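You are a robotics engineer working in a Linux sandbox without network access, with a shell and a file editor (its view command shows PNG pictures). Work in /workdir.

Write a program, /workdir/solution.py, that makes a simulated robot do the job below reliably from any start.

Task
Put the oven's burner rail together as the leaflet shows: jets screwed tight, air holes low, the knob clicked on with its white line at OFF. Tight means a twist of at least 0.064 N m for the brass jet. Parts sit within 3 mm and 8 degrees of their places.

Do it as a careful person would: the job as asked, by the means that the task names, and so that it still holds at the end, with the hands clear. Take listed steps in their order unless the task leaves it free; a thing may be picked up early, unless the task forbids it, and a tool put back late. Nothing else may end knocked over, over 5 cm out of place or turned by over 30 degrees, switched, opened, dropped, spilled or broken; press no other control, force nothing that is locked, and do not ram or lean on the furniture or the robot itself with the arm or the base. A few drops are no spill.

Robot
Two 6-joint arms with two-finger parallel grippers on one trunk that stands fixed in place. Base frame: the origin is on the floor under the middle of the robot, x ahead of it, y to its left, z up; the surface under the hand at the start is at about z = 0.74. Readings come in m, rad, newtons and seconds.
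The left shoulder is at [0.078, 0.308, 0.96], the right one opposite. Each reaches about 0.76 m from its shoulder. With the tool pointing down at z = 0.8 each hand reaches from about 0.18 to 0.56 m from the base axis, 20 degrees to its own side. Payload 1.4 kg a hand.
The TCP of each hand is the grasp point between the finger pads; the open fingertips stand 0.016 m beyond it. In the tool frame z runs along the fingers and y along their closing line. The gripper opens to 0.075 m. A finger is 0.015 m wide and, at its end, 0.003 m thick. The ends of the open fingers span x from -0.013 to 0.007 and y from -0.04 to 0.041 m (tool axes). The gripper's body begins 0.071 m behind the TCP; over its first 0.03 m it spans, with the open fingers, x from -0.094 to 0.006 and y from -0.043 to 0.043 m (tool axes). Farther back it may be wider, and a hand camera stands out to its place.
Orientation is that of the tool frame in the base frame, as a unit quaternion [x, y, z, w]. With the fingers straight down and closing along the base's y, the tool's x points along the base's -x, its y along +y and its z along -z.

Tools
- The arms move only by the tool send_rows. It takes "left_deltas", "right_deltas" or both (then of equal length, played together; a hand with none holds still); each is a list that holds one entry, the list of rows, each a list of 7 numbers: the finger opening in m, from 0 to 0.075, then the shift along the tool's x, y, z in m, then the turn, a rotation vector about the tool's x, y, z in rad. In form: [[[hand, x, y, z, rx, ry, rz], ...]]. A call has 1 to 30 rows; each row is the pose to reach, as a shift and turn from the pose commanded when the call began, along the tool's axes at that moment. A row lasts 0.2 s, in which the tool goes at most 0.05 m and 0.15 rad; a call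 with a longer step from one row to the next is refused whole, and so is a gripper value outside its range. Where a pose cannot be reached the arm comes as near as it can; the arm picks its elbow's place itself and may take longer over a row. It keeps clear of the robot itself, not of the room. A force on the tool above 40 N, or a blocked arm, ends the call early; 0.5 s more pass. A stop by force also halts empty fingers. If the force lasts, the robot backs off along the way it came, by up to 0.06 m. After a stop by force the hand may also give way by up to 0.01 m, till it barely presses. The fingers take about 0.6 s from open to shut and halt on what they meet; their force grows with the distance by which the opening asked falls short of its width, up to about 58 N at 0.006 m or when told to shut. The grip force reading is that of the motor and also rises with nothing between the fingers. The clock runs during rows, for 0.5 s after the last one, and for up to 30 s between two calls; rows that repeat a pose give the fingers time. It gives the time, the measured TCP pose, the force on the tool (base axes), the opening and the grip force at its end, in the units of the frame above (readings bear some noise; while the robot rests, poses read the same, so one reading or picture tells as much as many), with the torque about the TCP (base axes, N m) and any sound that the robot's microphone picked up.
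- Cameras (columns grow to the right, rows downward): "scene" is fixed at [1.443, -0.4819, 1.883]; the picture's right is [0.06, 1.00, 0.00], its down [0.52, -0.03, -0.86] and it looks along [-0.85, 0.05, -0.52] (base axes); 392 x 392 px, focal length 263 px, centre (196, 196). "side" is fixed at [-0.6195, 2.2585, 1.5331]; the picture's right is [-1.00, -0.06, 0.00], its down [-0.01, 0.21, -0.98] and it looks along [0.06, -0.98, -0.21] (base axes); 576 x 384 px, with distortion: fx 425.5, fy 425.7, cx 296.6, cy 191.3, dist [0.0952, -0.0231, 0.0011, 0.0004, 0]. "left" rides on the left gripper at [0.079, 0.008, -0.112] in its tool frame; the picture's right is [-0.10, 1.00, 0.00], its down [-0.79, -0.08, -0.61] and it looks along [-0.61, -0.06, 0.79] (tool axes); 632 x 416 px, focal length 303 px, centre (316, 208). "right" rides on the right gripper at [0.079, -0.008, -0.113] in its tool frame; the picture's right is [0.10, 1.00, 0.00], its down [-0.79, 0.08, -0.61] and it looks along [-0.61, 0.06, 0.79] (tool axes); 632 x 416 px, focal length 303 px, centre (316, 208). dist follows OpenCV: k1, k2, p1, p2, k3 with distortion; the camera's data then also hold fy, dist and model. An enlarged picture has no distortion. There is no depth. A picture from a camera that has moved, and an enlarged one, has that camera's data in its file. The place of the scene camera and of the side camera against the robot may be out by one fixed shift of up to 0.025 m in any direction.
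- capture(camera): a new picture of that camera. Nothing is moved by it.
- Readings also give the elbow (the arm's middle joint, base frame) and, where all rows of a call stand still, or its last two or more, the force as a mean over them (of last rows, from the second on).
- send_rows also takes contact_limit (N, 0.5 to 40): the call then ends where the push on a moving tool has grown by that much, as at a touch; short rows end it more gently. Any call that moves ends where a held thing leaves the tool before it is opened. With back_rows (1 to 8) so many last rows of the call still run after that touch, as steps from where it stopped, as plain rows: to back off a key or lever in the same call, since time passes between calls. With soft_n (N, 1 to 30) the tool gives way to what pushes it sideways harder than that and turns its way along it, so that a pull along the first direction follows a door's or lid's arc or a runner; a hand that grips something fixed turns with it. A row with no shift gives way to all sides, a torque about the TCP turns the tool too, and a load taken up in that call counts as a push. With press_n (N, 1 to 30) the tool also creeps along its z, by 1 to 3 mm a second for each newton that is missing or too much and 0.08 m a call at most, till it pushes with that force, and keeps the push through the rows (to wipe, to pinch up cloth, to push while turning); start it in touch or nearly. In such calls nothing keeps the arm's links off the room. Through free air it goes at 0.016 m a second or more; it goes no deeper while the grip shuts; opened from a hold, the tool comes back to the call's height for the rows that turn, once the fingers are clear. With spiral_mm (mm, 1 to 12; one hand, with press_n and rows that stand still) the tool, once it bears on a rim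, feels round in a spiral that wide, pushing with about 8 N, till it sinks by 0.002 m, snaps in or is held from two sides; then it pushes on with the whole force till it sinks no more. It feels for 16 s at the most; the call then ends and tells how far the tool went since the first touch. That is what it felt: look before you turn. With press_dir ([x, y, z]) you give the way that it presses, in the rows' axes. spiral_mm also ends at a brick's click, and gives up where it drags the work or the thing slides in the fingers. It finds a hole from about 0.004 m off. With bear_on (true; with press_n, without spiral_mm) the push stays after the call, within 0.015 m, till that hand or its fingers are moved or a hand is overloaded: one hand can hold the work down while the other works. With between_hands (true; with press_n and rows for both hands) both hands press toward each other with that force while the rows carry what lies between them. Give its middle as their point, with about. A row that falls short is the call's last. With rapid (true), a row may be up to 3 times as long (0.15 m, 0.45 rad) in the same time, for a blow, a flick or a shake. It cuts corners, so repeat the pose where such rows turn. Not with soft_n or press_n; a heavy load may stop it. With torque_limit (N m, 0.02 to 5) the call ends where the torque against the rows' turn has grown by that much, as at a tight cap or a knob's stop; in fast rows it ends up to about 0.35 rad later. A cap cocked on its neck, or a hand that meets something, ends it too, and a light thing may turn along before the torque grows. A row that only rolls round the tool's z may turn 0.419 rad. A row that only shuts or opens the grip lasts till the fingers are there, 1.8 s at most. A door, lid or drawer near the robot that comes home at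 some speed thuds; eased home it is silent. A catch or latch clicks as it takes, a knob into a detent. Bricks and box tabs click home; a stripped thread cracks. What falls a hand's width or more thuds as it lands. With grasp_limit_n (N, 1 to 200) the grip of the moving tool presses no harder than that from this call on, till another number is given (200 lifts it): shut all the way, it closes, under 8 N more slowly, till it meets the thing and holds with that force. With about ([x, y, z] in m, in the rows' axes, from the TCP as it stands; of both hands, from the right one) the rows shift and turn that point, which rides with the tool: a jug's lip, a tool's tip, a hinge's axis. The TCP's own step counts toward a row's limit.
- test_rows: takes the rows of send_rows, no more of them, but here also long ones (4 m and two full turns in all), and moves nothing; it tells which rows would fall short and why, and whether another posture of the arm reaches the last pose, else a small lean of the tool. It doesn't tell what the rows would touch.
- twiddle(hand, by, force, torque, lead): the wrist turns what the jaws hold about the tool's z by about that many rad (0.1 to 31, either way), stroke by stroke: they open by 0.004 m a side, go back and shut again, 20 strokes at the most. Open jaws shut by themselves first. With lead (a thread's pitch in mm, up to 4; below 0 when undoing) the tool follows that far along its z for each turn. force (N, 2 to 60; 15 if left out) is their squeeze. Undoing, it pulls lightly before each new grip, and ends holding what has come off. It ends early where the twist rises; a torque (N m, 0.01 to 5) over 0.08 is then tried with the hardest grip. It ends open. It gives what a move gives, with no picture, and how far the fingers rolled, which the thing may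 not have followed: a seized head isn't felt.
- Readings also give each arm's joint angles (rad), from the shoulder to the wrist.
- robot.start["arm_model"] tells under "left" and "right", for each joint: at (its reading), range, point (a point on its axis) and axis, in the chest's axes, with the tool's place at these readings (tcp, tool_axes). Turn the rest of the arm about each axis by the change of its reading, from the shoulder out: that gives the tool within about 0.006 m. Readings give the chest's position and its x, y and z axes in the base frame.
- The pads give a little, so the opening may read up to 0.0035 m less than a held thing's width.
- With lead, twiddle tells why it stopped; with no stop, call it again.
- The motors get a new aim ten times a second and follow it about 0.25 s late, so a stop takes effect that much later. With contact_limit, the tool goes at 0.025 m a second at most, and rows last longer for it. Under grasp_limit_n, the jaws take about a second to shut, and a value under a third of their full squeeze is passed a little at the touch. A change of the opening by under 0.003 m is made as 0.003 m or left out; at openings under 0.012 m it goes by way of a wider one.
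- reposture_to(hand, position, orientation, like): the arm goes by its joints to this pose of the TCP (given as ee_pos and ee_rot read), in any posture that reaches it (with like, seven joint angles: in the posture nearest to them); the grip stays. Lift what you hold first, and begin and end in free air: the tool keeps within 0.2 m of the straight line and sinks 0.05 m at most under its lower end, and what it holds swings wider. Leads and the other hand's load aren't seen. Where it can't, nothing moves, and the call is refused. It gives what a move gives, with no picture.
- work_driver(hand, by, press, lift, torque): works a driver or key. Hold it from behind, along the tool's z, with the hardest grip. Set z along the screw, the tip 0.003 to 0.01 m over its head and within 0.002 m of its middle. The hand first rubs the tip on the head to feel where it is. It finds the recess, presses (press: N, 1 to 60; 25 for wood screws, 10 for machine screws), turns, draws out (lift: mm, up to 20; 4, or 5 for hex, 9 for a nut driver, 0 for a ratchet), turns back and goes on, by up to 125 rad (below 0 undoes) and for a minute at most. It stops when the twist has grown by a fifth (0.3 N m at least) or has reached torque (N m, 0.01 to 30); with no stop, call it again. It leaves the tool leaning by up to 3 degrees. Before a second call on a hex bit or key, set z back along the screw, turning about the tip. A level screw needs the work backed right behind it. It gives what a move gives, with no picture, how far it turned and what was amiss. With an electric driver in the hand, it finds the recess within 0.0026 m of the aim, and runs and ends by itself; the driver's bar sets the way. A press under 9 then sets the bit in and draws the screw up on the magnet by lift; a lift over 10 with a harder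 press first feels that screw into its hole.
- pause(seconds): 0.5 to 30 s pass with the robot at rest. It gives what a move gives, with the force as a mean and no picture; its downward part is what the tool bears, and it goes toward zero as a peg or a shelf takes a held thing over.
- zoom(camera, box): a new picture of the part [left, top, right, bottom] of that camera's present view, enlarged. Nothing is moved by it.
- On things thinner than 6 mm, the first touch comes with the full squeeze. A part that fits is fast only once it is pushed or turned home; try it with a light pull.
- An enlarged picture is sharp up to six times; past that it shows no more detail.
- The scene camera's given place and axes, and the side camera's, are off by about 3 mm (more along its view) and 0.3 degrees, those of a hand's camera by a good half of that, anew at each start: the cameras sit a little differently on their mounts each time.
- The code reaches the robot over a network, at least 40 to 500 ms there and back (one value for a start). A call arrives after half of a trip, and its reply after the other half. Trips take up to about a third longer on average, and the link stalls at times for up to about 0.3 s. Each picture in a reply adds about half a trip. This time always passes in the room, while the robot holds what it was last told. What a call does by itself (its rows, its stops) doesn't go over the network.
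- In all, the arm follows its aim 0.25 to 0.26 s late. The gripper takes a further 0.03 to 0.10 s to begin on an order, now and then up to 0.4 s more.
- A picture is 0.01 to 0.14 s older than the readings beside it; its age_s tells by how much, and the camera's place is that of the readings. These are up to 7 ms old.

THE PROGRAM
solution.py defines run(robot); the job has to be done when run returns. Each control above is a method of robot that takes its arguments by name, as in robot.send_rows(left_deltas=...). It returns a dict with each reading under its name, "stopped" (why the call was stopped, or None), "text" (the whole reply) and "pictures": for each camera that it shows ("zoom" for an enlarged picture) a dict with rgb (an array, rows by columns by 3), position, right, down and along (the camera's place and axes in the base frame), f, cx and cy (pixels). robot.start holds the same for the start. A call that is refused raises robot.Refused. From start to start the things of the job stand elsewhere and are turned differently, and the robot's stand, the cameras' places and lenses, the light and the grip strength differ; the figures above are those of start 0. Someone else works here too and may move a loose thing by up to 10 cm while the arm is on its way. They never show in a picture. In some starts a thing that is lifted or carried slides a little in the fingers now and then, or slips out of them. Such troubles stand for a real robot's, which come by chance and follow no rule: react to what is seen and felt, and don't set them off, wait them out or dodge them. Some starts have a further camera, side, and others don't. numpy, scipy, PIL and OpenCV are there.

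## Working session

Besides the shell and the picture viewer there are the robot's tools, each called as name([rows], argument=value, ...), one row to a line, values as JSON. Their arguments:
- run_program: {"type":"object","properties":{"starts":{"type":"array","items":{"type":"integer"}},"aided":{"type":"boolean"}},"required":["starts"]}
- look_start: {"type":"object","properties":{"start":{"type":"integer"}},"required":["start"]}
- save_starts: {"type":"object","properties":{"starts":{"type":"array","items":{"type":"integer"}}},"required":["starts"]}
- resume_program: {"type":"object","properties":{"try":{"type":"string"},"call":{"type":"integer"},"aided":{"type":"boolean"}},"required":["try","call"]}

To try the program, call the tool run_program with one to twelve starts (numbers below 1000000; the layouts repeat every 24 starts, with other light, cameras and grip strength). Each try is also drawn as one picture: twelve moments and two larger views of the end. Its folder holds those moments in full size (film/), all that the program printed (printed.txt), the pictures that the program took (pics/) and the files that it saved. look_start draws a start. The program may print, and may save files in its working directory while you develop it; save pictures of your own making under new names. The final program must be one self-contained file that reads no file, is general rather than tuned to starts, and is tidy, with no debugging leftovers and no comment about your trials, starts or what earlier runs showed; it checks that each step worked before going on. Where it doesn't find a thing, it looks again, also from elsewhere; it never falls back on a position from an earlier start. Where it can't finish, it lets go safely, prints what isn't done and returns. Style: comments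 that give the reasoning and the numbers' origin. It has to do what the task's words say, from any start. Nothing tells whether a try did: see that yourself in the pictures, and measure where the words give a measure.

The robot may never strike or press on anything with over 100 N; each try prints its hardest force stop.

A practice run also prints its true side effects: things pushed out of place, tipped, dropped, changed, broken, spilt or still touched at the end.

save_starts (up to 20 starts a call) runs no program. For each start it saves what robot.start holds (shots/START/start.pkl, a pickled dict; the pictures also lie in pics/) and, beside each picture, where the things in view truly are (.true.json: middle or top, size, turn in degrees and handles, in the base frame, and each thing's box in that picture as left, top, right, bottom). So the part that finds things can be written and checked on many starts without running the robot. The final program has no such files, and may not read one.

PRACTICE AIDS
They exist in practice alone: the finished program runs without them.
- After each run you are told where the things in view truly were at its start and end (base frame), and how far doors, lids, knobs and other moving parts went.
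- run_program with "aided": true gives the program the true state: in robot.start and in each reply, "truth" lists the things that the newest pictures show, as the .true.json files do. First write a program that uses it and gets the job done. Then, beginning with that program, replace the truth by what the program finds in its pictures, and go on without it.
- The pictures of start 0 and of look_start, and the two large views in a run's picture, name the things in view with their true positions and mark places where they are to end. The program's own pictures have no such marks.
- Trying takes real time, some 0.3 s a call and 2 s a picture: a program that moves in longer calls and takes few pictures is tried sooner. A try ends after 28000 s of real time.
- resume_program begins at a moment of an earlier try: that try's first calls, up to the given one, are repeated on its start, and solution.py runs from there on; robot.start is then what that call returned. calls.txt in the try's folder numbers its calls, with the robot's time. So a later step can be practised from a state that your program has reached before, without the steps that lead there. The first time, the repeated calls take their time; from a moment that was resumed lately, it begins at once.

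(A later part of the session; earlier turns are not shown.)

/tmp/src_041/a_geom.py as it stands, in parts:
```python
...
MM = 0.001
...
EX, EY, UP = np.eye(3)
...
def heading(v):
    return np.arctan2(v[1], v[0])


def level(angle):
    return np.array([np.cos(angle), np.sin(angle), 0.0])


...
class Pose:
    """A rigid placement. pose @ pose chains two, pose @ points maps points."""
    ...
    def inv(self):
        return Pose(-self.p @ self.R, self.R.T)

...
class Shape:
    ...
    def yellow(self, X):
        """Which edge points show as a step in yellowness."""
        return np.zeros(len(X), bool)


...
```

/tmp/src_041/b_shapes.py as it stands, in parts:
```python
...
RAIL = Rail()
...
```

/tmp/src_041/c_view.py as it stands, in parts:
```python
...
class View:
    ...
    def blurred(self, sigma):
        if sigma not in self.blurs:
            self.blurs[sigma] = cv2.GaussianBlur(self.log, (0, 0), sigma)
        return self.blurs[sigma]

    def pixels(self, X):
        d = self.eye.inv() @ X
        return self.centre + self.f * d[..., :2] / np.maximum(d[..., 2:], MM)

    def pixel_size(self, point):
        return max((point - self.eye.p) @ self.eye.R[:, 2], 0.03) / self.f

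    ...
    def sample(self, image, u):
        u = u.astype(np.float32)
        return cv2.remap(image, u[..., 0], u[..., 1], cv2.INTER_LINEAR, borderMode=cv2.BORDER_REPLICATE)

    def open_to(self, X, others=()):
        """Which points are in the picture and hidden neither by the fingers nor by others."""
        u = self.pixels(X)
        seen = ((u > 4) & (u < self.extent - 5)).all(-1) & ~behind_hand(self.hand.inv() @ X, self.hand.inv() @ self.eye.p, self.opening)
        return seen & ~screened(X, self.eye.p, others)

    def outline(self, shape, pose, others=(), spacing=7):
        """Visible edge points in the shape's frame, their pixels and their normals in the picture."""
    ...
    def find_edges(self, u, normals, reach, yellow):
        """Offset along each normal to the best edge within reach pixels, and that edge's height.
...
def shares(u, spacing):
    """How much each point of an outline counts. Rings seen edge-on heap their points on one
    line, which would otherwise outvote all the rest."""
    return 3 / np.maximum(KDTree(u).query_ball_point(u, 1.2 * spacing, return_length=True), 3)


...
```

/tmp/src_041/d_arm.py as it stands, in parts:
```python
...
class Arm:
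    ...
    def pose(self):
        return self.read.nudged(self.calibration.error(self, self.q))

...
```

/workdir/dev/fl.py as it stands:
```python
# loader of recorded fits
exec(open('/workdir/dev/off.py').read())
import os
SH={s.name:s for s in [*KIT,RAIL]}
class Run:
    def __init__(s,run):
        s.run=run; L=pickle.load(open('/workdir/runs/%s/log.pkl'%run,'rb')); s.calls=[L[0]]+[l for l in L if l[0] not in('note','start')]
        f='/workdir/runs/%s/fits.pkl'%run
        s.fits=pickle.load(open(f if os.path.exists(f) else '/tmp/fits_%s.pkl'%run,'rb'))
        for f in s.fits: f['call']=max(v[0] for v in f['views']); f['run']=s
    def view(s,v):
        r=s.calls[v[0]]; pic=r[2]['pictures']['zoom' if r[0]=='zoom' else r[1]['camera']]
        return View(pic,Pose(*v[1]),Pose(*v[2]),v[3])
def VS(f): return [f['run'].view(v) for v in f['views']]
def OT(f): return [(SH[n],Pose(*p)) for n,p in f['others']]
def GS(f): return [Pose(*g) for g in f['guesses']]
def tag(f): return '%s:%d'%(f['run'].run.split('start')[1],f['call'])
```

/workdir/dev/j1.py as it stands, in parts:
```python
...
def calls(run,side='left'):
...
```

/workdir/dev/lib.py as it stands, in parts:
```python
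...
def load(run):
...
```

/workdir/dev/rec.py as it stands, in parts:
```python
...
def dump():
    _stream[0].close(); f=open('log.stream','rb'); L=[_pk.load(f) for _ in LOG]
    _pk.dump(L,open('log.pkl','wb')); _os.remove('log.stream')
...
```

View /tmp/m1.png

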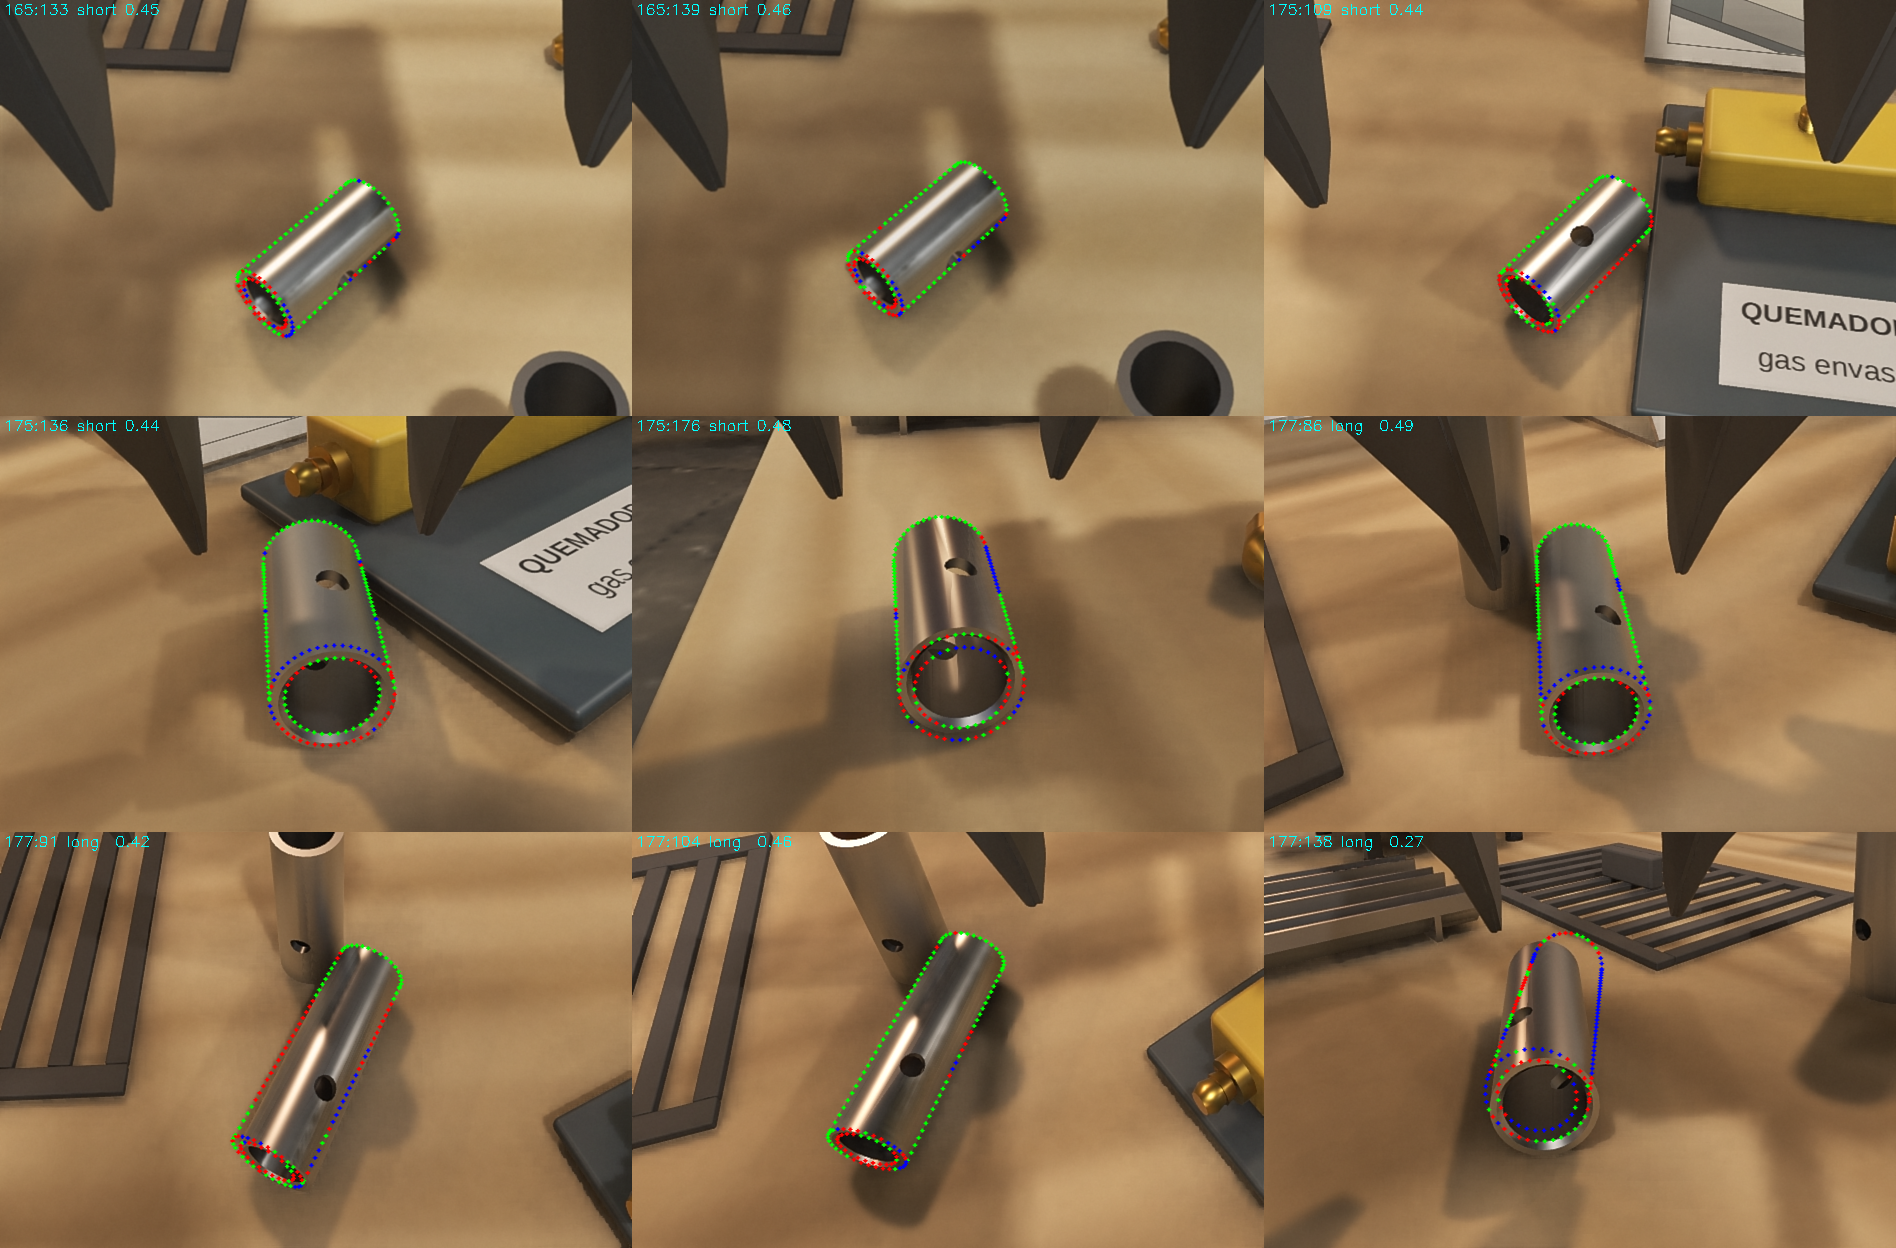

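```bash
cd /workdir; export OMP_NUM_THREADS=1; cat > dev/t44.py <<'EOF'
exec(open('/workdir/dev/fl.py').read())
def feats(v,shape,pose,others):
    points,u,normals=v.outline(shape,pose,others)
    if len(points)<12: return None
    size=v.pixel_size(pose@shape.mid)
    off,h=v.find_edges(u,normals,3,shape.yellow(points)); err=np.hypot(.4,.12*MM/size)
    q=h**2/(h**2+.06**2)*np.exp(-.5*(off/(1.5*err))**2); w=shares(u,7)
    known=[v.outline(s,p,[o for o in others if o[1] is not p],spacing=3)[1] for s,p in others if s is RAIL]
    own=np.ones(len(u),bool)
    if known and len(known[0]): own=KDTree(known[0]).query(u)[0]>2.5*MM/size
    m=np.average(q,weights=w); mo=(q*w*own).sum()/((w*own).sum()+5)
    # mantle
    facing=heading(pose.inv()@v.eye.p); rim=np.array([level(facing+a) for a in np.linspace(-1.1,1.1,23)])*shape.radius
    def band(zs):
        X=pose@(rim+UP*np.array(zs)[:,None,None]); I=v.sample(v.blurred(.9),v.pixels(X)); ok=v.open_to(X.reshape(-1,3),others).reshape(X.shape[:2])
        return I,ok
    zs=np.arange(3*MM,shape.height-2.9*MM,1*MM); I,ok=band(zs)
    vis=ok.mean()
    g=I.mean(-1); along=np.abs(g[3:]-g[:-3])[ok[3:]&ok[:-3]]; across=np.abs(g[:,2:]-g[:,:-2])[ok[:,2:]&ok[:,:-2]]
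    if len(along)<20 or len(across)<20: return None
    ends=[]
    for z,s in ((0,1),(shape.height,-1)):
        A,oa=band(z+s*np.array([3,4,5,6])*MM); B,ob=band(z-s*np.array([3,4,5,6])*MM); k=oa.all(0)&ob.all(0)
        ends.append(np.linalg.norm(A.mean(0)-B.mean(0),axis=1)[k].mean() if k.sum()>6 else np.nan)
    return m,mo,vis,np.median(along),along.mean(),across.mean(),*ends,len(u)
res=[]
for run in sys.argv[1:]:
    R=Run(run)
    for f in R.fits:
        if 'tube' not in f['shape'] or f['by'] not in('identify','examine','check') or R.calls[f['call']][0]!='zoom': continue
        shape=SH[f['shape']]; pose=Pose(*f['pose']); mid=pose@shape.mid; lying=abs(pose.R[2,2])<.5
        if f['match']<.2 or (not lying and f['by']=='check'): continue
        T=[t for l in R.calls[max(1,f['call']-12):f['call']+1] if l[2] for t in l[2].get('truth',[]) if 'tube' in t['name']]
        near=[t for t in T if np.linalg.norm((t['centre']-mid)[:2])<.032 and (t.get('tilt',0)>45 and t.get('tilt',0)<135)==lying]
        lab=2 if any(t['name']==shape.name for t in near) else 1 if near else 0
        F=feats(VS(f)[0],shape,pose,OT(f))
        if F and F[0]>.38: res.append((tag(f),f['by'],f['shape'][:1],lying,lab,f['match'],*F))
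pickle.dump(res,open('/tmp/t44_%s.pkl'%os.environ.get('O','1'),'wb'))
EOF
(O=1 python3 dev/t44.py 041_start165 041_start166 041_start175 041_start179 040_start155 &  O=2 python3 dev/t44.py 041_start168 041_start177 041_start172 040_start160 035_start94; wait)
cat > /tmp/p.py <<'EOF'
import pickle,numpy as np
r=pickle.load(open('/tmp/t44_1.pkl','rb'))+pickle.load(open('/tmp/t44_2.pkl','rb'))
for lab in (2,0):
    rows=[x for x in r if x[3] and x[4]==lab and (lab==2 or x[6]>.47)]
    print('label',lab,len(rows),' m mo vis alongmed along across e0 e1 n')
    L=['%-8s%s%s '%(x[0],x[1][0],x[2])+' '.join('%2.0f'%(100*y) for y in x[6:-1])+' %d'%x[-1] for x in rows]
    for k in range(0,len(L),3): print(' | '.join('%-42s'%s for s in L[k:k+3]))
EOF
python3 /tmp/p.py
```

```text
label 2 65  m mo vis alongmed along across e0 e1 n
165:133 es 58 55 100  1  3 24 44 85 119    | 165:137 es 40 38 100  2  4 18 49 80 122    | 165:139 es 58 54 100  1  2 24 43 85 118   
165:143 es 75 70 100  2  4 20 34 45 107    | 165:152 cs 76 72 100  2  4 20 37 75 107    | 166:72  el 83 78 100  1  2 30 61 58 134   
166:75  cl 86 82 100  1  2 25 75 53 108    | 166:78  cl 70 67 100  1  2 29 83 44 161    | 166:81  cl 73 70 100  1  2 19 119 51 163  
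166:84  cl 81 78 100  1  3 28 52 56 110    | 166:91  cl 78 75 100  2  4 15 100 57 160   | 166:107 cl 65 63 100  1  3 23 50 171 133  
166:113 cl 70 67 100  1  2 12 78 65 151    | 166:180 es 43 38 100  4  9 12 35 nan 57    | 166:418 es 39 30 99  5 12 12 nan 88 69    
175:109 es 54 52 100  2  5 33 54 160 118   | 175:119 es 63 57 100  1  5 36 62 134 115   | 175:128 es 88 82 100  2  7 25 57 61 70    
175:136 cs 60 58 100  1  4 10 56 101 170   | 175:140 es 58 53 100  1  5 33 48 160 117   | 175:141 es 57 52 100  1  5 33 48 155 117  
175:151 es 91 85 100  2  7 25 57 68 71     | 175:153 es 91 85 100  2  7 25 55 66 71     | 175:157 cs 67 65 100  1  3 10 90 98 170   
175:160 cs 67 64 100  1  4  9 42 115 170   | 175:176 cs 55 53 100  1  4 28 77 76 170    | 175:180 es 71 67 100  1  7 33 48 61 111   
175:191 cs 84 79 100  2  7 27 58 56 103    | 155:582 il 62 54 26  8 24 23 nan 210 51    | 155:585 cl 62 57 61  2  7 20 nan 19 57    
155:588 cl 65 64 100  2  4 22 95 50 159    | 155:592 cl 81 78 100  2  5 30 119 100 161  | 155:595 cl 76 72 100  2  3 15 73 41 152   
155:601 cl 75 73 100  2  4 20 74 46 164    | 155:616 cl 50 49 100  2  5 25 92 45 161    | 155:622 cl 77 74 100  2  4 18 46 45 114   
168:78  el 46 44 100  2  4 16 27 122 139   | 168:352 el 48 45 79  3  6 23 60 60 112     | 168:407 el 53 51 90  2  7 25 72 69 118    
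168:419 cl 63 61 100  2  5 10 114 40 160   | 168:432 cl 72 69 100  1  3 23 137 39 134   | 168:444 el 73 70 100  1  4 17 44 47 132   
168:450 cl 43 41 100  2  5 18 50 47 107    | 177:71  el 42 40 100  2  5 16 76 98 139    | 177:73  el 42 40 100  1  4 16 78 99 137   
177:79  el 80 77 100  2  6 22 64 33 134    | 177:86  cl 60 58 100  1  3  8 42 64 162    | 177:91  el 42 40 100  2  6 21 66 44 135   
177:95  el 41 39 100  2  6 22 67 45 139    | 177:103 el 50 48 100  2  6 22 58 100 135   | 177:104 el 63 60 100  2  6 22 61 83 135   
177:115 el 81 76 98  2  7 26 55 nan 88     | 177:116 el 84 79 98  2  7 26 55 nan 92     | 177:125 cl 65 62 100  1  3  6 43 75 159   
177:144 el 75 71 100  1  4 27 38 52 137    | 177:148 cl 84 80 100  1  5 21 61 35 111    | 177:151 cl 77 73 100  1  5 21 62 44 114   
172:112 es 86 76 100  2  6 23 89 61 71     | 172:122 cs 74 70 100  1  2 24 82 91 163    | 94:541  is 75 72 100  1  1 26 72 50 141   
94:544  cs 66 61 100  1  2 21 79 58 169    | 94:547  cs 77 72 100  1  2 24 76 54 161    | 94:550  cs 70 65 100  1  2 23 65 135 171  
94:553  cs 84 81 100  1  2 15 119 50 171   | 94:559  cs 77 73 100  2  3 27 61 48 162   
label 0 351  m mo vis alongmed along across e0 e1 n
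166:168 es 61 53 100  3  4 13 65  4 109    | 166:175 el 53 38 100  2 13 14 19 51 139    | 166:182 es 49  6 100  1  7  6 61 138 74   
166:183 es 48  5 100  1  7  6 62 139 74    | 166:189 el 49 18 100  2  8  5 55 nan 98    | 166:190 es 53  8 100  3 13  5 113 27 113  
166:192 el 47 15 100  2  9  5 50 59 88     | 166:192 es 48 13 100  3 12  5 106 23 112   | 166:193 el 68 64 100  2  4 26 30 66 88    
166:213 el 57 53 74  2  4 31 60 nan 105    | 166:214 el 54 51 86  2  5 18 84 nan 70     | 166:214 es 51 47 84  1  4 21 23 nan 90    
166:215 el 47 42 50  3  6  6 nan 44 46     | 166:216 el 63 52 100  2 13 17 94 19 130    | 166:216 es 56 45 100  1 13 17 90  5 113   
166:218 es 57 44 100  3 14 17  9 115 117   | 166:223 el 53 26 100  1  2  1 87 nan 131   | 166:223 es 52 27 100  1  1  1 87 10 107   
166:224 es 47 25 100  1  1  5 97 28 109    | 166:225 es 57  3 100  1  8  7 87 192 107   | 166:241 el 63 46 100  2  6  5 71 16 96    
166:242 es 55  9 100  4 11  6 154 135 110  | 166:244 el 62 47 100  3 13 17  9 103 132   | 166:244 es 59 44 100  4 14 18 12 12 112   
166:253 el 81 54 82  3 12 16 133 nan 103   | 166:253 es 75 58 99  4 13 16 133  8 98     | 166:260 es 53  8 100  1  3  2 182 125 114 
166:261 el 68 49 100  2  4  4 116  5 94    | 166:265 cs 48 12 100  1 15 10 194 158 156  | 166:269 es 57 49 34  3  5  4 89 nan 67    
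166:285 el 68 61 53  2  4 21 79 nan 66     | 166:287 el 48 42 51  3  5 23 nan 73 37     | 166:287 es 67 56 91  2  4 27 nan 90 54    
166:288 es 49 43 52  6  6 24 nan 40 36     | 166:289 el 73 57 50  2  4 22 nan 105 40    | 166:290 el 61 62 74  1  3  6 73 71 99     
166:290 es 54 50 97  1  1  7 56 27 82      | 166:304 el 55 10 100  6 15 16 15 119 133   | 166:304 es 56 12 100  7 17 16 15 120 101  
166:306 es 47 20 100  2  4  7 30 91 85     | 166:310 cs 73 44 100  1 15 16  8 115 141   | 166:313 cs 60 44 100  1 16 20 36 33 144   
166:317 es 49 47 100  2  3 24 43  6 123    | 166:318 es 60 52 59  1  2  3 34 nan 34     | 166:319 el 56 10 100  1 14 17 13 119 134  
166:319 es 74 44 100  1 13 17 11 120 88    | 166:320 el 68 13 100  1  3  4 17 54 96     | 166:320 es 58 12 100  1  2  3 20 54 72    
166:321 el 68 50 100  2  5  4  5 92 116    | 166:321 es 65 34 100  2  5  5 34 104 85    | 166:322 el 55 40 72  1  5  6 32 nan 57    
166:347 el 75 46 100  1 13 17 14 120 122   | 166:347 es 76 45 100  1 13 17 13 121 94    | 166:348 el 67  5 100  1  2  3  3 59 97    
166:348 es 53  5 100  1  2  3  8 59 72     | 166:349 el 71 55 100  2  4  4  2 97 113    | 166:349 es 59 29 100  2  4  6 25 106 80   
166:350 es 47 25 100  1 13  7  7 52 70     | 166:353 cs 80 23 100  1 17 20 16 117 100   | 166:360 el 60 58 100  2  3 24 49  8 126   
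166:361 es 59 51 64  0  2  2 28 nan 37     | 166:362 el 77 51 100  1 13 17 14 120 116   | 166:362 es 76 47 100  1 13 17 13 120 92   
166:363 el 66 40 100  2  5  4  8 97 101    | 166:363 es 61 34 100  2  4  6 36 108 78    | 166:368 cs 80 23 100  1 16 19 15 117 99   
166:375 el 61 58 100  2  3 24 48  7 126    | 166:376 es 61 54 66  1  2  2 29 nan 39     | 166:377 el 77 50 100  1 13 17 14 120 116  
166:377 es 76 46 100  1 13 17 13 120 94    | 166:378 el 70 51 100  2  4  4  9 97 101    | 166:378 es 59 33 100  2  4  6 36 108 77   
166:379 el 62 46 86  1  4  5 33 nan 72     | 166:383 el 54 51 90  1  4 21 nan 47 72     | 166:383 es 78 71 91  1  2 26 nan 29 52    
166:385 es 54 40 100  1 13 17 14 125 114   | 166:394 el 83  0 84  2  3  2 nan nan 50    | 166:399 el 80 76 100  1  2 31 45 nan 131  
166:400 el 80 76 100  1  3 29 103 nan 121  | 166:400 es 58 54 100  1  4 28 102  8 113   | 166:401 es 68 63 100  1  2 32 44  3 108   
166:402 el 71 68 100  1  3 23 104 nan 137  | 166:403 el 81 74 86  1  3 28  4 79 91      | 166:405 el 48  7 100  1  4  5 61 nan 87   
166:408 el 48  6 100  1  3  5 62 nan 93    | 166:414 el 83  2 66  1  2  2 89 nan 58     | 166:414 es 67 13 99  1  2  2 87 nan 42    
166:415 el 50 10 76  1 12  8 58 nan 64     | 166:423 el 54 10 100  5 16 16 16 119 126   | 166:423 es 64 46 100  5 15 14  7 120 69   
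166:426 es 50 41 100  1  6 10 16 81 72     | 166:433 es 63 56 63  1  3  2 28 nan 41     | 166:434 el 73 44 100  1 13 17 14 120 112  
166:434 es 74 44 100  1 13 17 12 120 90    | 166:435 el 67  9 100  1  3  4 12 57 95     | 166:435 es 57  7 100  1  2  3 16 57 71    
166:436 el 67  7 100  1  3  4 11 57 94     | 166:436 es 55  3 100  1  2  3 15 57 73     | 166:439 cs 80 21 100  1 17 20 15 117 100  
166:447 es 59 52 65  0  3  2 27 nan 37     | 166:448 el 77 50 100  1 13 17 14 120 114   | 166:448 es 77 49 100  1 13 17 12 120 90   
166:449 el 68 50 100  2  5  4  8 97 101    | 166:449 es 68 44 100  2  4  6 36 109 79    | 166:450 el 68  4 100  1  3  4  8 50 96    
166:450 es 55  5 100  1  2  3  6 50 72     | 166:451 el 63 48 85  1  4  5 33 nan 71     | 166:455 cs 79 22 100  1 16 19 15 117 100  
166:458 cs 54 40 100  1 15 19 14 128 154   | 166:462 el 61 58 100  2  3 24 48  9 131    | 166:463 es 57 50 60  0  3  2 28 nan 35    
166:464 el 78 51 100  1 13 17 14 120 116   | 166:464 es 76 47 100  1 13 17 12 120 94    | 166:465 el 68 43 100  2  5  4  9 98 104   
166:465 es 61 34 100  2  4  6 36 109 81    | 166:466 el 67  9 100  1  3  3  9 49 95     | 166:466 es 55  6 100  1  2  3  6 49 70    
166:469 cs 79 21 100  1 16 19 15 117 100   | 166:476 el 61 58 100  2  3 24 48  9 128    | 166:478 el 75 47 100  1 13 17 15 120 116  
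166:478 es 76 45 100  1 13 17 12 120 94    | 166:479 el 65 37 100  2  5  4  8 97 99     | 166:479 es 56 27 100  2  4  6 36 109 78   
166:480 el 69 11 100  1  3  4 11 49 96     | 166:480 es 58 11 100  1  2  3  8 49 71     | 166:484 cs 79 20 100  1 16 19 15 117 99   
175:107 el 80 74 92  1  2 18 nan 20 73     | 175:110 el 64 46 100  1 13 14 10 119 98    | 175:110 es 61 39 100  1 13 13 12 120 84   
175:111 el 48 44 100  1  6 14  5 69 102    | 175:111 es 48 41 100  1  5 11  4 68 74     | 175:121 el 49 17 100  2 12 16  5 108 94   
175:129 es 75 69 99  2  2 32 nan  4 64     | 175:142 el 65 46 100  1 13 14 13 119 110   | 175:142 es 58 41 100  1 12 14 12 120 86   
175:143 es 47  9 100  1  2  5  3 53 111    | 175:144 el 69 67 100  1  4  5  2 56 136    | 175:144 es 55 56 100  0  1  4  2 14 116   
175:181 el 70 67 100  1  3 15 57 nan 131   | 175:181 es 60 57 100  1  4 16 60  8 122    | 179:59  el 52 23 100  2  2  2 40 nan 113  
179:59  es 51 23 99  2  2  2 40 10 93      | 179:62  el 83 17 26  2  2  4 nan nan 35    | 155:420 il 70 59 100  2  4  3 57 66 137   
155:493 cl 69 58 95  2  4  4 23 47 146     | 155:496 cl 78 64 97  2  5  4 57 68 109     | 155:503 il 73 65 88  2  5  3  4 76 84     
155:504 il 77 63 95  2  4  3 57 47 98      | 155:507 cl 77 63 95  2  4  3 60 44 120     | 155:510 cl 71 57 95  2  4  3 56 40 114    
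155:513 cl 56 18 85  2  4  8 26 nan 85     | 155:516 cl 57 12 100  2  3  3  3 77 165    | 155:526 cl 68 15 100  2  4  4 17 nan 139  
155:531 il 72 65 93  4  6  5 16 96 96      | 155:532 il 48 37 91  3  6  6  7  9 131     | 155:546 il 75 62 93  3  5  4 36 61 83     
155:549 cl 74 61 90  2  3  3 39 27 106     | 155:552 cl 74 59 97  2  5  4 64 54 119     | 155:559 il 75 65 89  3  5  3  8 77 84     
155:560 il 74 65 88  3  5  3  7 80 83      | 155:567 il 74 63 90  2  4  3 45 50 123     | 155:570 cl 80 66 95  2  5  4 54 57 137    
155:573 cl 67 56 90  2  4  3 34 51 146     | 155:581 il 73 63 89  3  5  3  2 75 84      | 155:633 il 69 65 93  2  2 15  3  3 88     
155:636 cl 63 60 100  2  3 10  6 31 159    | 155:639 cl 73 70 100  3  4 13 98  8 119    | 155:642 cl 65 62 100  2  3 10 16 32 159   
155:645 cl 75 72 100  3  4 13 34  6 155    | 155:651 cl 58 56 100  2  4  9  7 51 160    | 155:660 cl 64 62 100  2  4 10 11 61 161   
155:663 cl 75 72 100  2  3 15 15 39 157    | 155:666 cl 64 62 100  2  4 10 13 54 160    | 155:669 cl 73 70 100  3  3 13 36  4 158   
155:675 cl 51 49 100  2  4  9  6 55 165    | 155:684 cl 61 59 100  2  4 10  9 54 159    | 155:687 cl 83 79 100  2  3 13 17  4 116   
155:690 cl 63 61 100  2  3 10 11 25 160    | 155:693 cl 72 69 100  3  4 13 31  5 158    | 155:699 cl 51 49 100  2  5 10  5 36 166   
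155:712 il 57 55 100  3  6  9 25 55 143    | 155:718 il 57 55 100  3  5  8 21  4 135    | 155:725 il 65 60 82  2  4 23 nan 68 66    
155:730 il 48 46 100  2  3  3  7 25 139    | 155:736 il 72 68 100  2  3  6  2 39 98     | 155:742 il 55 52 100  5 10  6 68 40 84    
155:750 il 56 53 100  5 11  8 91 47 133    | 155:753 cl 49 47 100  4 11  9 87 41 155    | 155:757 il 48 46 100  4 11  8 89 38 132   
155:758 il 72 67 89  2  4  9 nan 45 72     | 155:761 cl 64 62 100  2  4 10 13 61 161    | 155:764 cl 76 72 100  2  3 15  9 43 157   
155:767 cl 64 61 100  2  4 10 14 58 161    | 155:770 cl 83 79 100  2  3 12 16 24 110    | 155:783 il 54 52 100  3  6 10 28 61 140   
155:788 il 82 78 100  2  3 13 38  8 96     | 155:791 cl 61 59 100  2  4 10  8 36 161    | 155:794 cl 73 69 100  2  3 16 21 35 155   
155:797 cl 63 61 100  2  3 10 14 11 165    | 155:800 cl 74 71 100  3  4 13 38  6 159    | 155:806 cl 47 45 100  2  4 10  4 30 169   
155:811 il 55 53 100  4  6 10 24 60 144    | 155:814 il 59 57 100  3  4 11 30  8 144    | 155:821 il 58 53 68  2  4 24 nan 60 59    
168:86  el 74 70 100  2  4 21  5 77 94     | 168:86  es 70 64 97  1  2 19 18 nan 93     | 168:87  el 88 82 81  2  5 15 nan 81 68    
168:87  es 72 68 100  2  5 14  3 81 113    | 168:88  el 53 48 62  2  4 20 nan 64 57     | 168:95  es 51 12 100  2 20  7 90 44 112   
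168:96  es 51 18 100  1  2  7  3 97 101    | 168:106 es 74 48 100  2 13 16 29 122 94    | 168:107 el 64 44 91  3  5  4 15 68 97     
168:108 el 70 17 100  2  4  4 44 58 95     | 168:109 es 57 39 86  3  5  4 22 68 96      | 168:114 el 79 54 100  4 13 15 132  9 114  
168:114 es 71 38 100  4 13 15 132 26 103   | 168:115 el 51  5 84  2  2  2 68 nan 63     | 168:120 cl 63 40 100  2 16 17 126 14 122  
168:128 el 67 46 100  3  5  5 22 88 96     | 168:128 es 59 38 100  2  5  6  7 88 72     | 168:133 el 62 59 100  2  3 36  2 44 140   
168:133 es 57 54 100  2  2 36  6 16 120    | 168:134 el 77 54 100  5 14 15 116  9 128   | 168:134 es 70 40 100  7 15 15 116  6 108  
168:135 el 53  9 78  2  2  3 71 nan 62     | 168:137 es 58 40 100  1 12 16 14 106 115   | 168:140 cl 63 45 100  2 15 17 125 14 140  
168:149 el 65 43 100  2  5  4 33 87 94     | 168:149 es 60 41 100  2  5  5  5 87 67     | 168:154 el 76 52 100  5 14 15 117 10 129  
168:154 es 69 38 100  7 15 15 117  4 104   | 168:155 el 50  9 81  2  2  3 71 nan 63     | 168:156 el 68 51 100  4 13 15 17 106 131  
168:156 es 57 39 100  1 12 15 14 106 114   | 168:165 es 63 49  9  5  5  9 89 nan 18     | 168:167 es 60 50 100  1 12 15  8 121 70   
168:168 el 69 50 99  2  4  4 37 88 93      | 168:168 es 58 39 99  2  5  5  4 88 66      | 168:169 el 67 17 100  1  2  3 43 40 97    
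168:170 es 61 42 100  1 12 15 134  8 104   | 168:175 el 76 52 100  5 14 15 117 10 129   | 168:175 es 70 40 100  7 15 15 117  4 104  
168:176 el 50  6 80  2  2  3 69 nan 64     | 168:181 cl 65 45 100  2 15 17 128 12 132   | 168:193 el 81 75 82  2  2 36 nan 27 68    
168:194 el 75 51 100  5 14 15 119 10 129   | 168:194 es 60 21 100  6 13 13 115  6 104   | 168:195 el 49  7 81  2  2  3 70 nan 64    
168:198 el 50 13 81  2  8 10 10 113 89     | 168:198 es 52 21 78  2  9 13  4 30 60      | 168:208 es 71 41 100  1 12 15 13 119 85   
168:209 el 62 37 99  2  5  4 35 87 93      | 168:209 es 57 37 98  2  5  5  4 87 66      | 168:210 es 48 43 100  1  6  9  4 72 71    
168:215 el 79 74 78  2  2 36 nan 20 68     | 168:216 el 76 52 100  5 14 15 116 10 129   | 168:216 es 65 32 100  6 14 13 111  5 113  
168:217 el 48  5 82  2  2  2 70 nan 64     | 168:219 es 57 39 100  1 12 16 13 105 113   | 168:229 el 69 16 100  2  2  3 44 44 97    
168:236 el 80 74 81  2  2 36 nan 27 67     | 168:237 el 83 78 84  2  2 41 nan 23 68     | 168:239 el 75 52 100  5 13 15 113 10 129  
168:239 es 67 39 100  6 14 15 112  6 110   | 168:240 el 50  6 83  2  2  3 71 nan 64     | 168:241 el 47 11 92  2  4  7 79 61 88     
168:241 es 50 16 83  2  8 12  4 27 62      | 168:242 es 49 24 100  1  4  3 71 133 115   | 168:245 cl 62 45 100  2 15 17 121 14 138  
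168:252 el 51 15 100  1  2  3 41 44 95     | 168:252 es 67 14 100  1  2  3 42 15 83     | 168:257 el 79 73 81  2  2 37 nan 21 68    
168:258 el 76 53 100  5 13 15 111  9 127   | 168:258 es 68 40 100  6 14 15 111  6 109   | 168:259 el 50  6 82  2  2  3 70 nan 64    
168:270 es 59 49 100  1 11 15  7 121 70    | 168:271 es 58 35 98  2  5  5  4 86 67      | 168:272 el 71 22 100  1  2  3 43 41 97    
168:272 es 51 16 100  2  2  3  3 40 73     | 168:279 el 74 50 100  5 13 15 115 10 129   | 168:279 es 69 39 100  6 15 15 115  5 104  
168:280 el 75 52 100  5 14 15 115 10 128   | 168:280 es 69 38 100  7 15 15 115  5 106   | 168:281 el 49  6 82  2  2  3 71 nan 64    
168:282 el 51  8 95  1  7  3  1 143 113    | 168:282 es 56 46 98  1  1  8 162 124 99    | 168:286 cl 65 48 100  1 14 17 131  8 133  
168:292 es 71 41 100  1 12 15 14 120 84    | 168:293 el 66 14 100  2  2  3 42 47 97     | 168:296 el 67 47 100  3  5  4 25 81 94    
168:296 es 59 36 100  2  5  5  7 88 72     | 168:301 el 60 57 100  2  3 36  3 44 140    | 168:302 el 75 52 100  5 13 15 109  9 126  
168:302 es 67 39 100  7 14 15 109  6 110   | 168:303 el 50  8 81  2  2  3 71 nan 63     | 168:310 el 56 30 100  2  2  2 nan 59 133  
168:310 es 53 28 100  1  2  3 13 59 111    | 168:311 el 48 51 100  2  2  2 nan 54 134   | 168:311 es 49 27 100  1  2  3 14 56 110   
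168:312 es 55 33 100  1  2  3 12 58 107    | 168:313 el 48 38 100  5 16  6 nan 80 128   | 168:313 es 49 13 100  7 17  7 19 120 95   
168:314 es 53 29 100  2  2  6 25 92 107    | 168:323 es 67 61 92  1  2 22 75 nan 61     | 168:324 el 53 49 65  1  3 21 nan 74 61    
168:326 el 50 23 74  1  7  8 nan 91 100    | 168:331 es 84 77 85  2  5 18 53 43 96      | 168:333 el 53 20 100  1  7  6 nan 87 84   
168:333 es 51 12 100  2 15  5 66 123 53    | 168:340 el 54 50 85  1  2  2 nan 37 64     | 168:343 es 56 10 100  2  9  5 158 144 112 
168:345 es 57 14 100  2  9  5 158 145 108  | 168:352 es 51 48 97  2  4 22 62 42 103     | 168:353 el 68 63 91  2  7 31 48 nan 110   
168:353 es 58 54 100  2  5 34 57 35 109    | 168:369 el 48 20 100  1  1  1 67 nan 133   | 168:370 el 52 48 75  0  8  2 87 nan 77    
168:380 es 64 60 100  1  3 15 79 11 113    | 168:383 el 70 57 100  1  3  3 121 13 138   | 168:389 el 49  4 100  1  6  6 nan 92 76   
168:398 es 52 11 100  2  9  5 175 133 67   | 168:410 el 79 74 97  1  2 43 11 nan 108    | 168:411 el 73 68 94  1  4 28 nan  2 75    
168:443 el 62 57 70  4  7  6 nan 81 53     | 177:72  el 65 59 30  1 11 23 nan 51 61     | 177:74  es 57 54 100  3  5 13 43 nan 120  
177:93  el 57 51 32  5 17 10 nan nan 36    | 177:93  es 54 46 50  5 17 11 nan nan 45    | 177:94  el 62 61 58  6 11  7 nan 96 41    
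177:94  es 60 54 84  6 11  8 nan 92 42     | 177:105 el 56 27 100  1  1  2 91 nan 124   | 177:105 es 63 35 100  1  1  1 91 11 87    
177:106 es 51 43 30  1  2  5 nan nan 65    | 177:107 el 72 66 34  1 14 21 nan 103 58    | 177:108 es 49 36 100  1  5  4  3 106 121  
177:109 es 47 24 100  1  1  4 74 36 108    | 177:114 es 70 64 89  1  2 26 nan  6 60     | 177:117 el 70 67 100  1  2 18  3 10 135   
177:119 es 49 45 94  1  2 22 nan 28 60     | 177:142 el 66 62 97  1  2 17 nan 11 78     | 177:208 el 74 68 84  1  4 12 nan 14 65    
177:210 el 48 44 68  1  4 12 13 92 87      | 177:210 es 67 59 62  1  4 12  9 10 69      | 172:113 el 71 41 97  3 13 16 141  8 77    
172:113 es 62 36 100  4 13 15 141 13 69    | 172:114 el 61 46 100  2  5  6  1 84 113    | 172:114 es 63 50 100  2  6  7 27 83 93    
160:514 is 55 48 12  1  4  4 nan 21 88     | 160:572 il 52 50 87  1  3  7  7  2 108     | 94:506  is 47  7 100  1  2  3  9 75 141   
```

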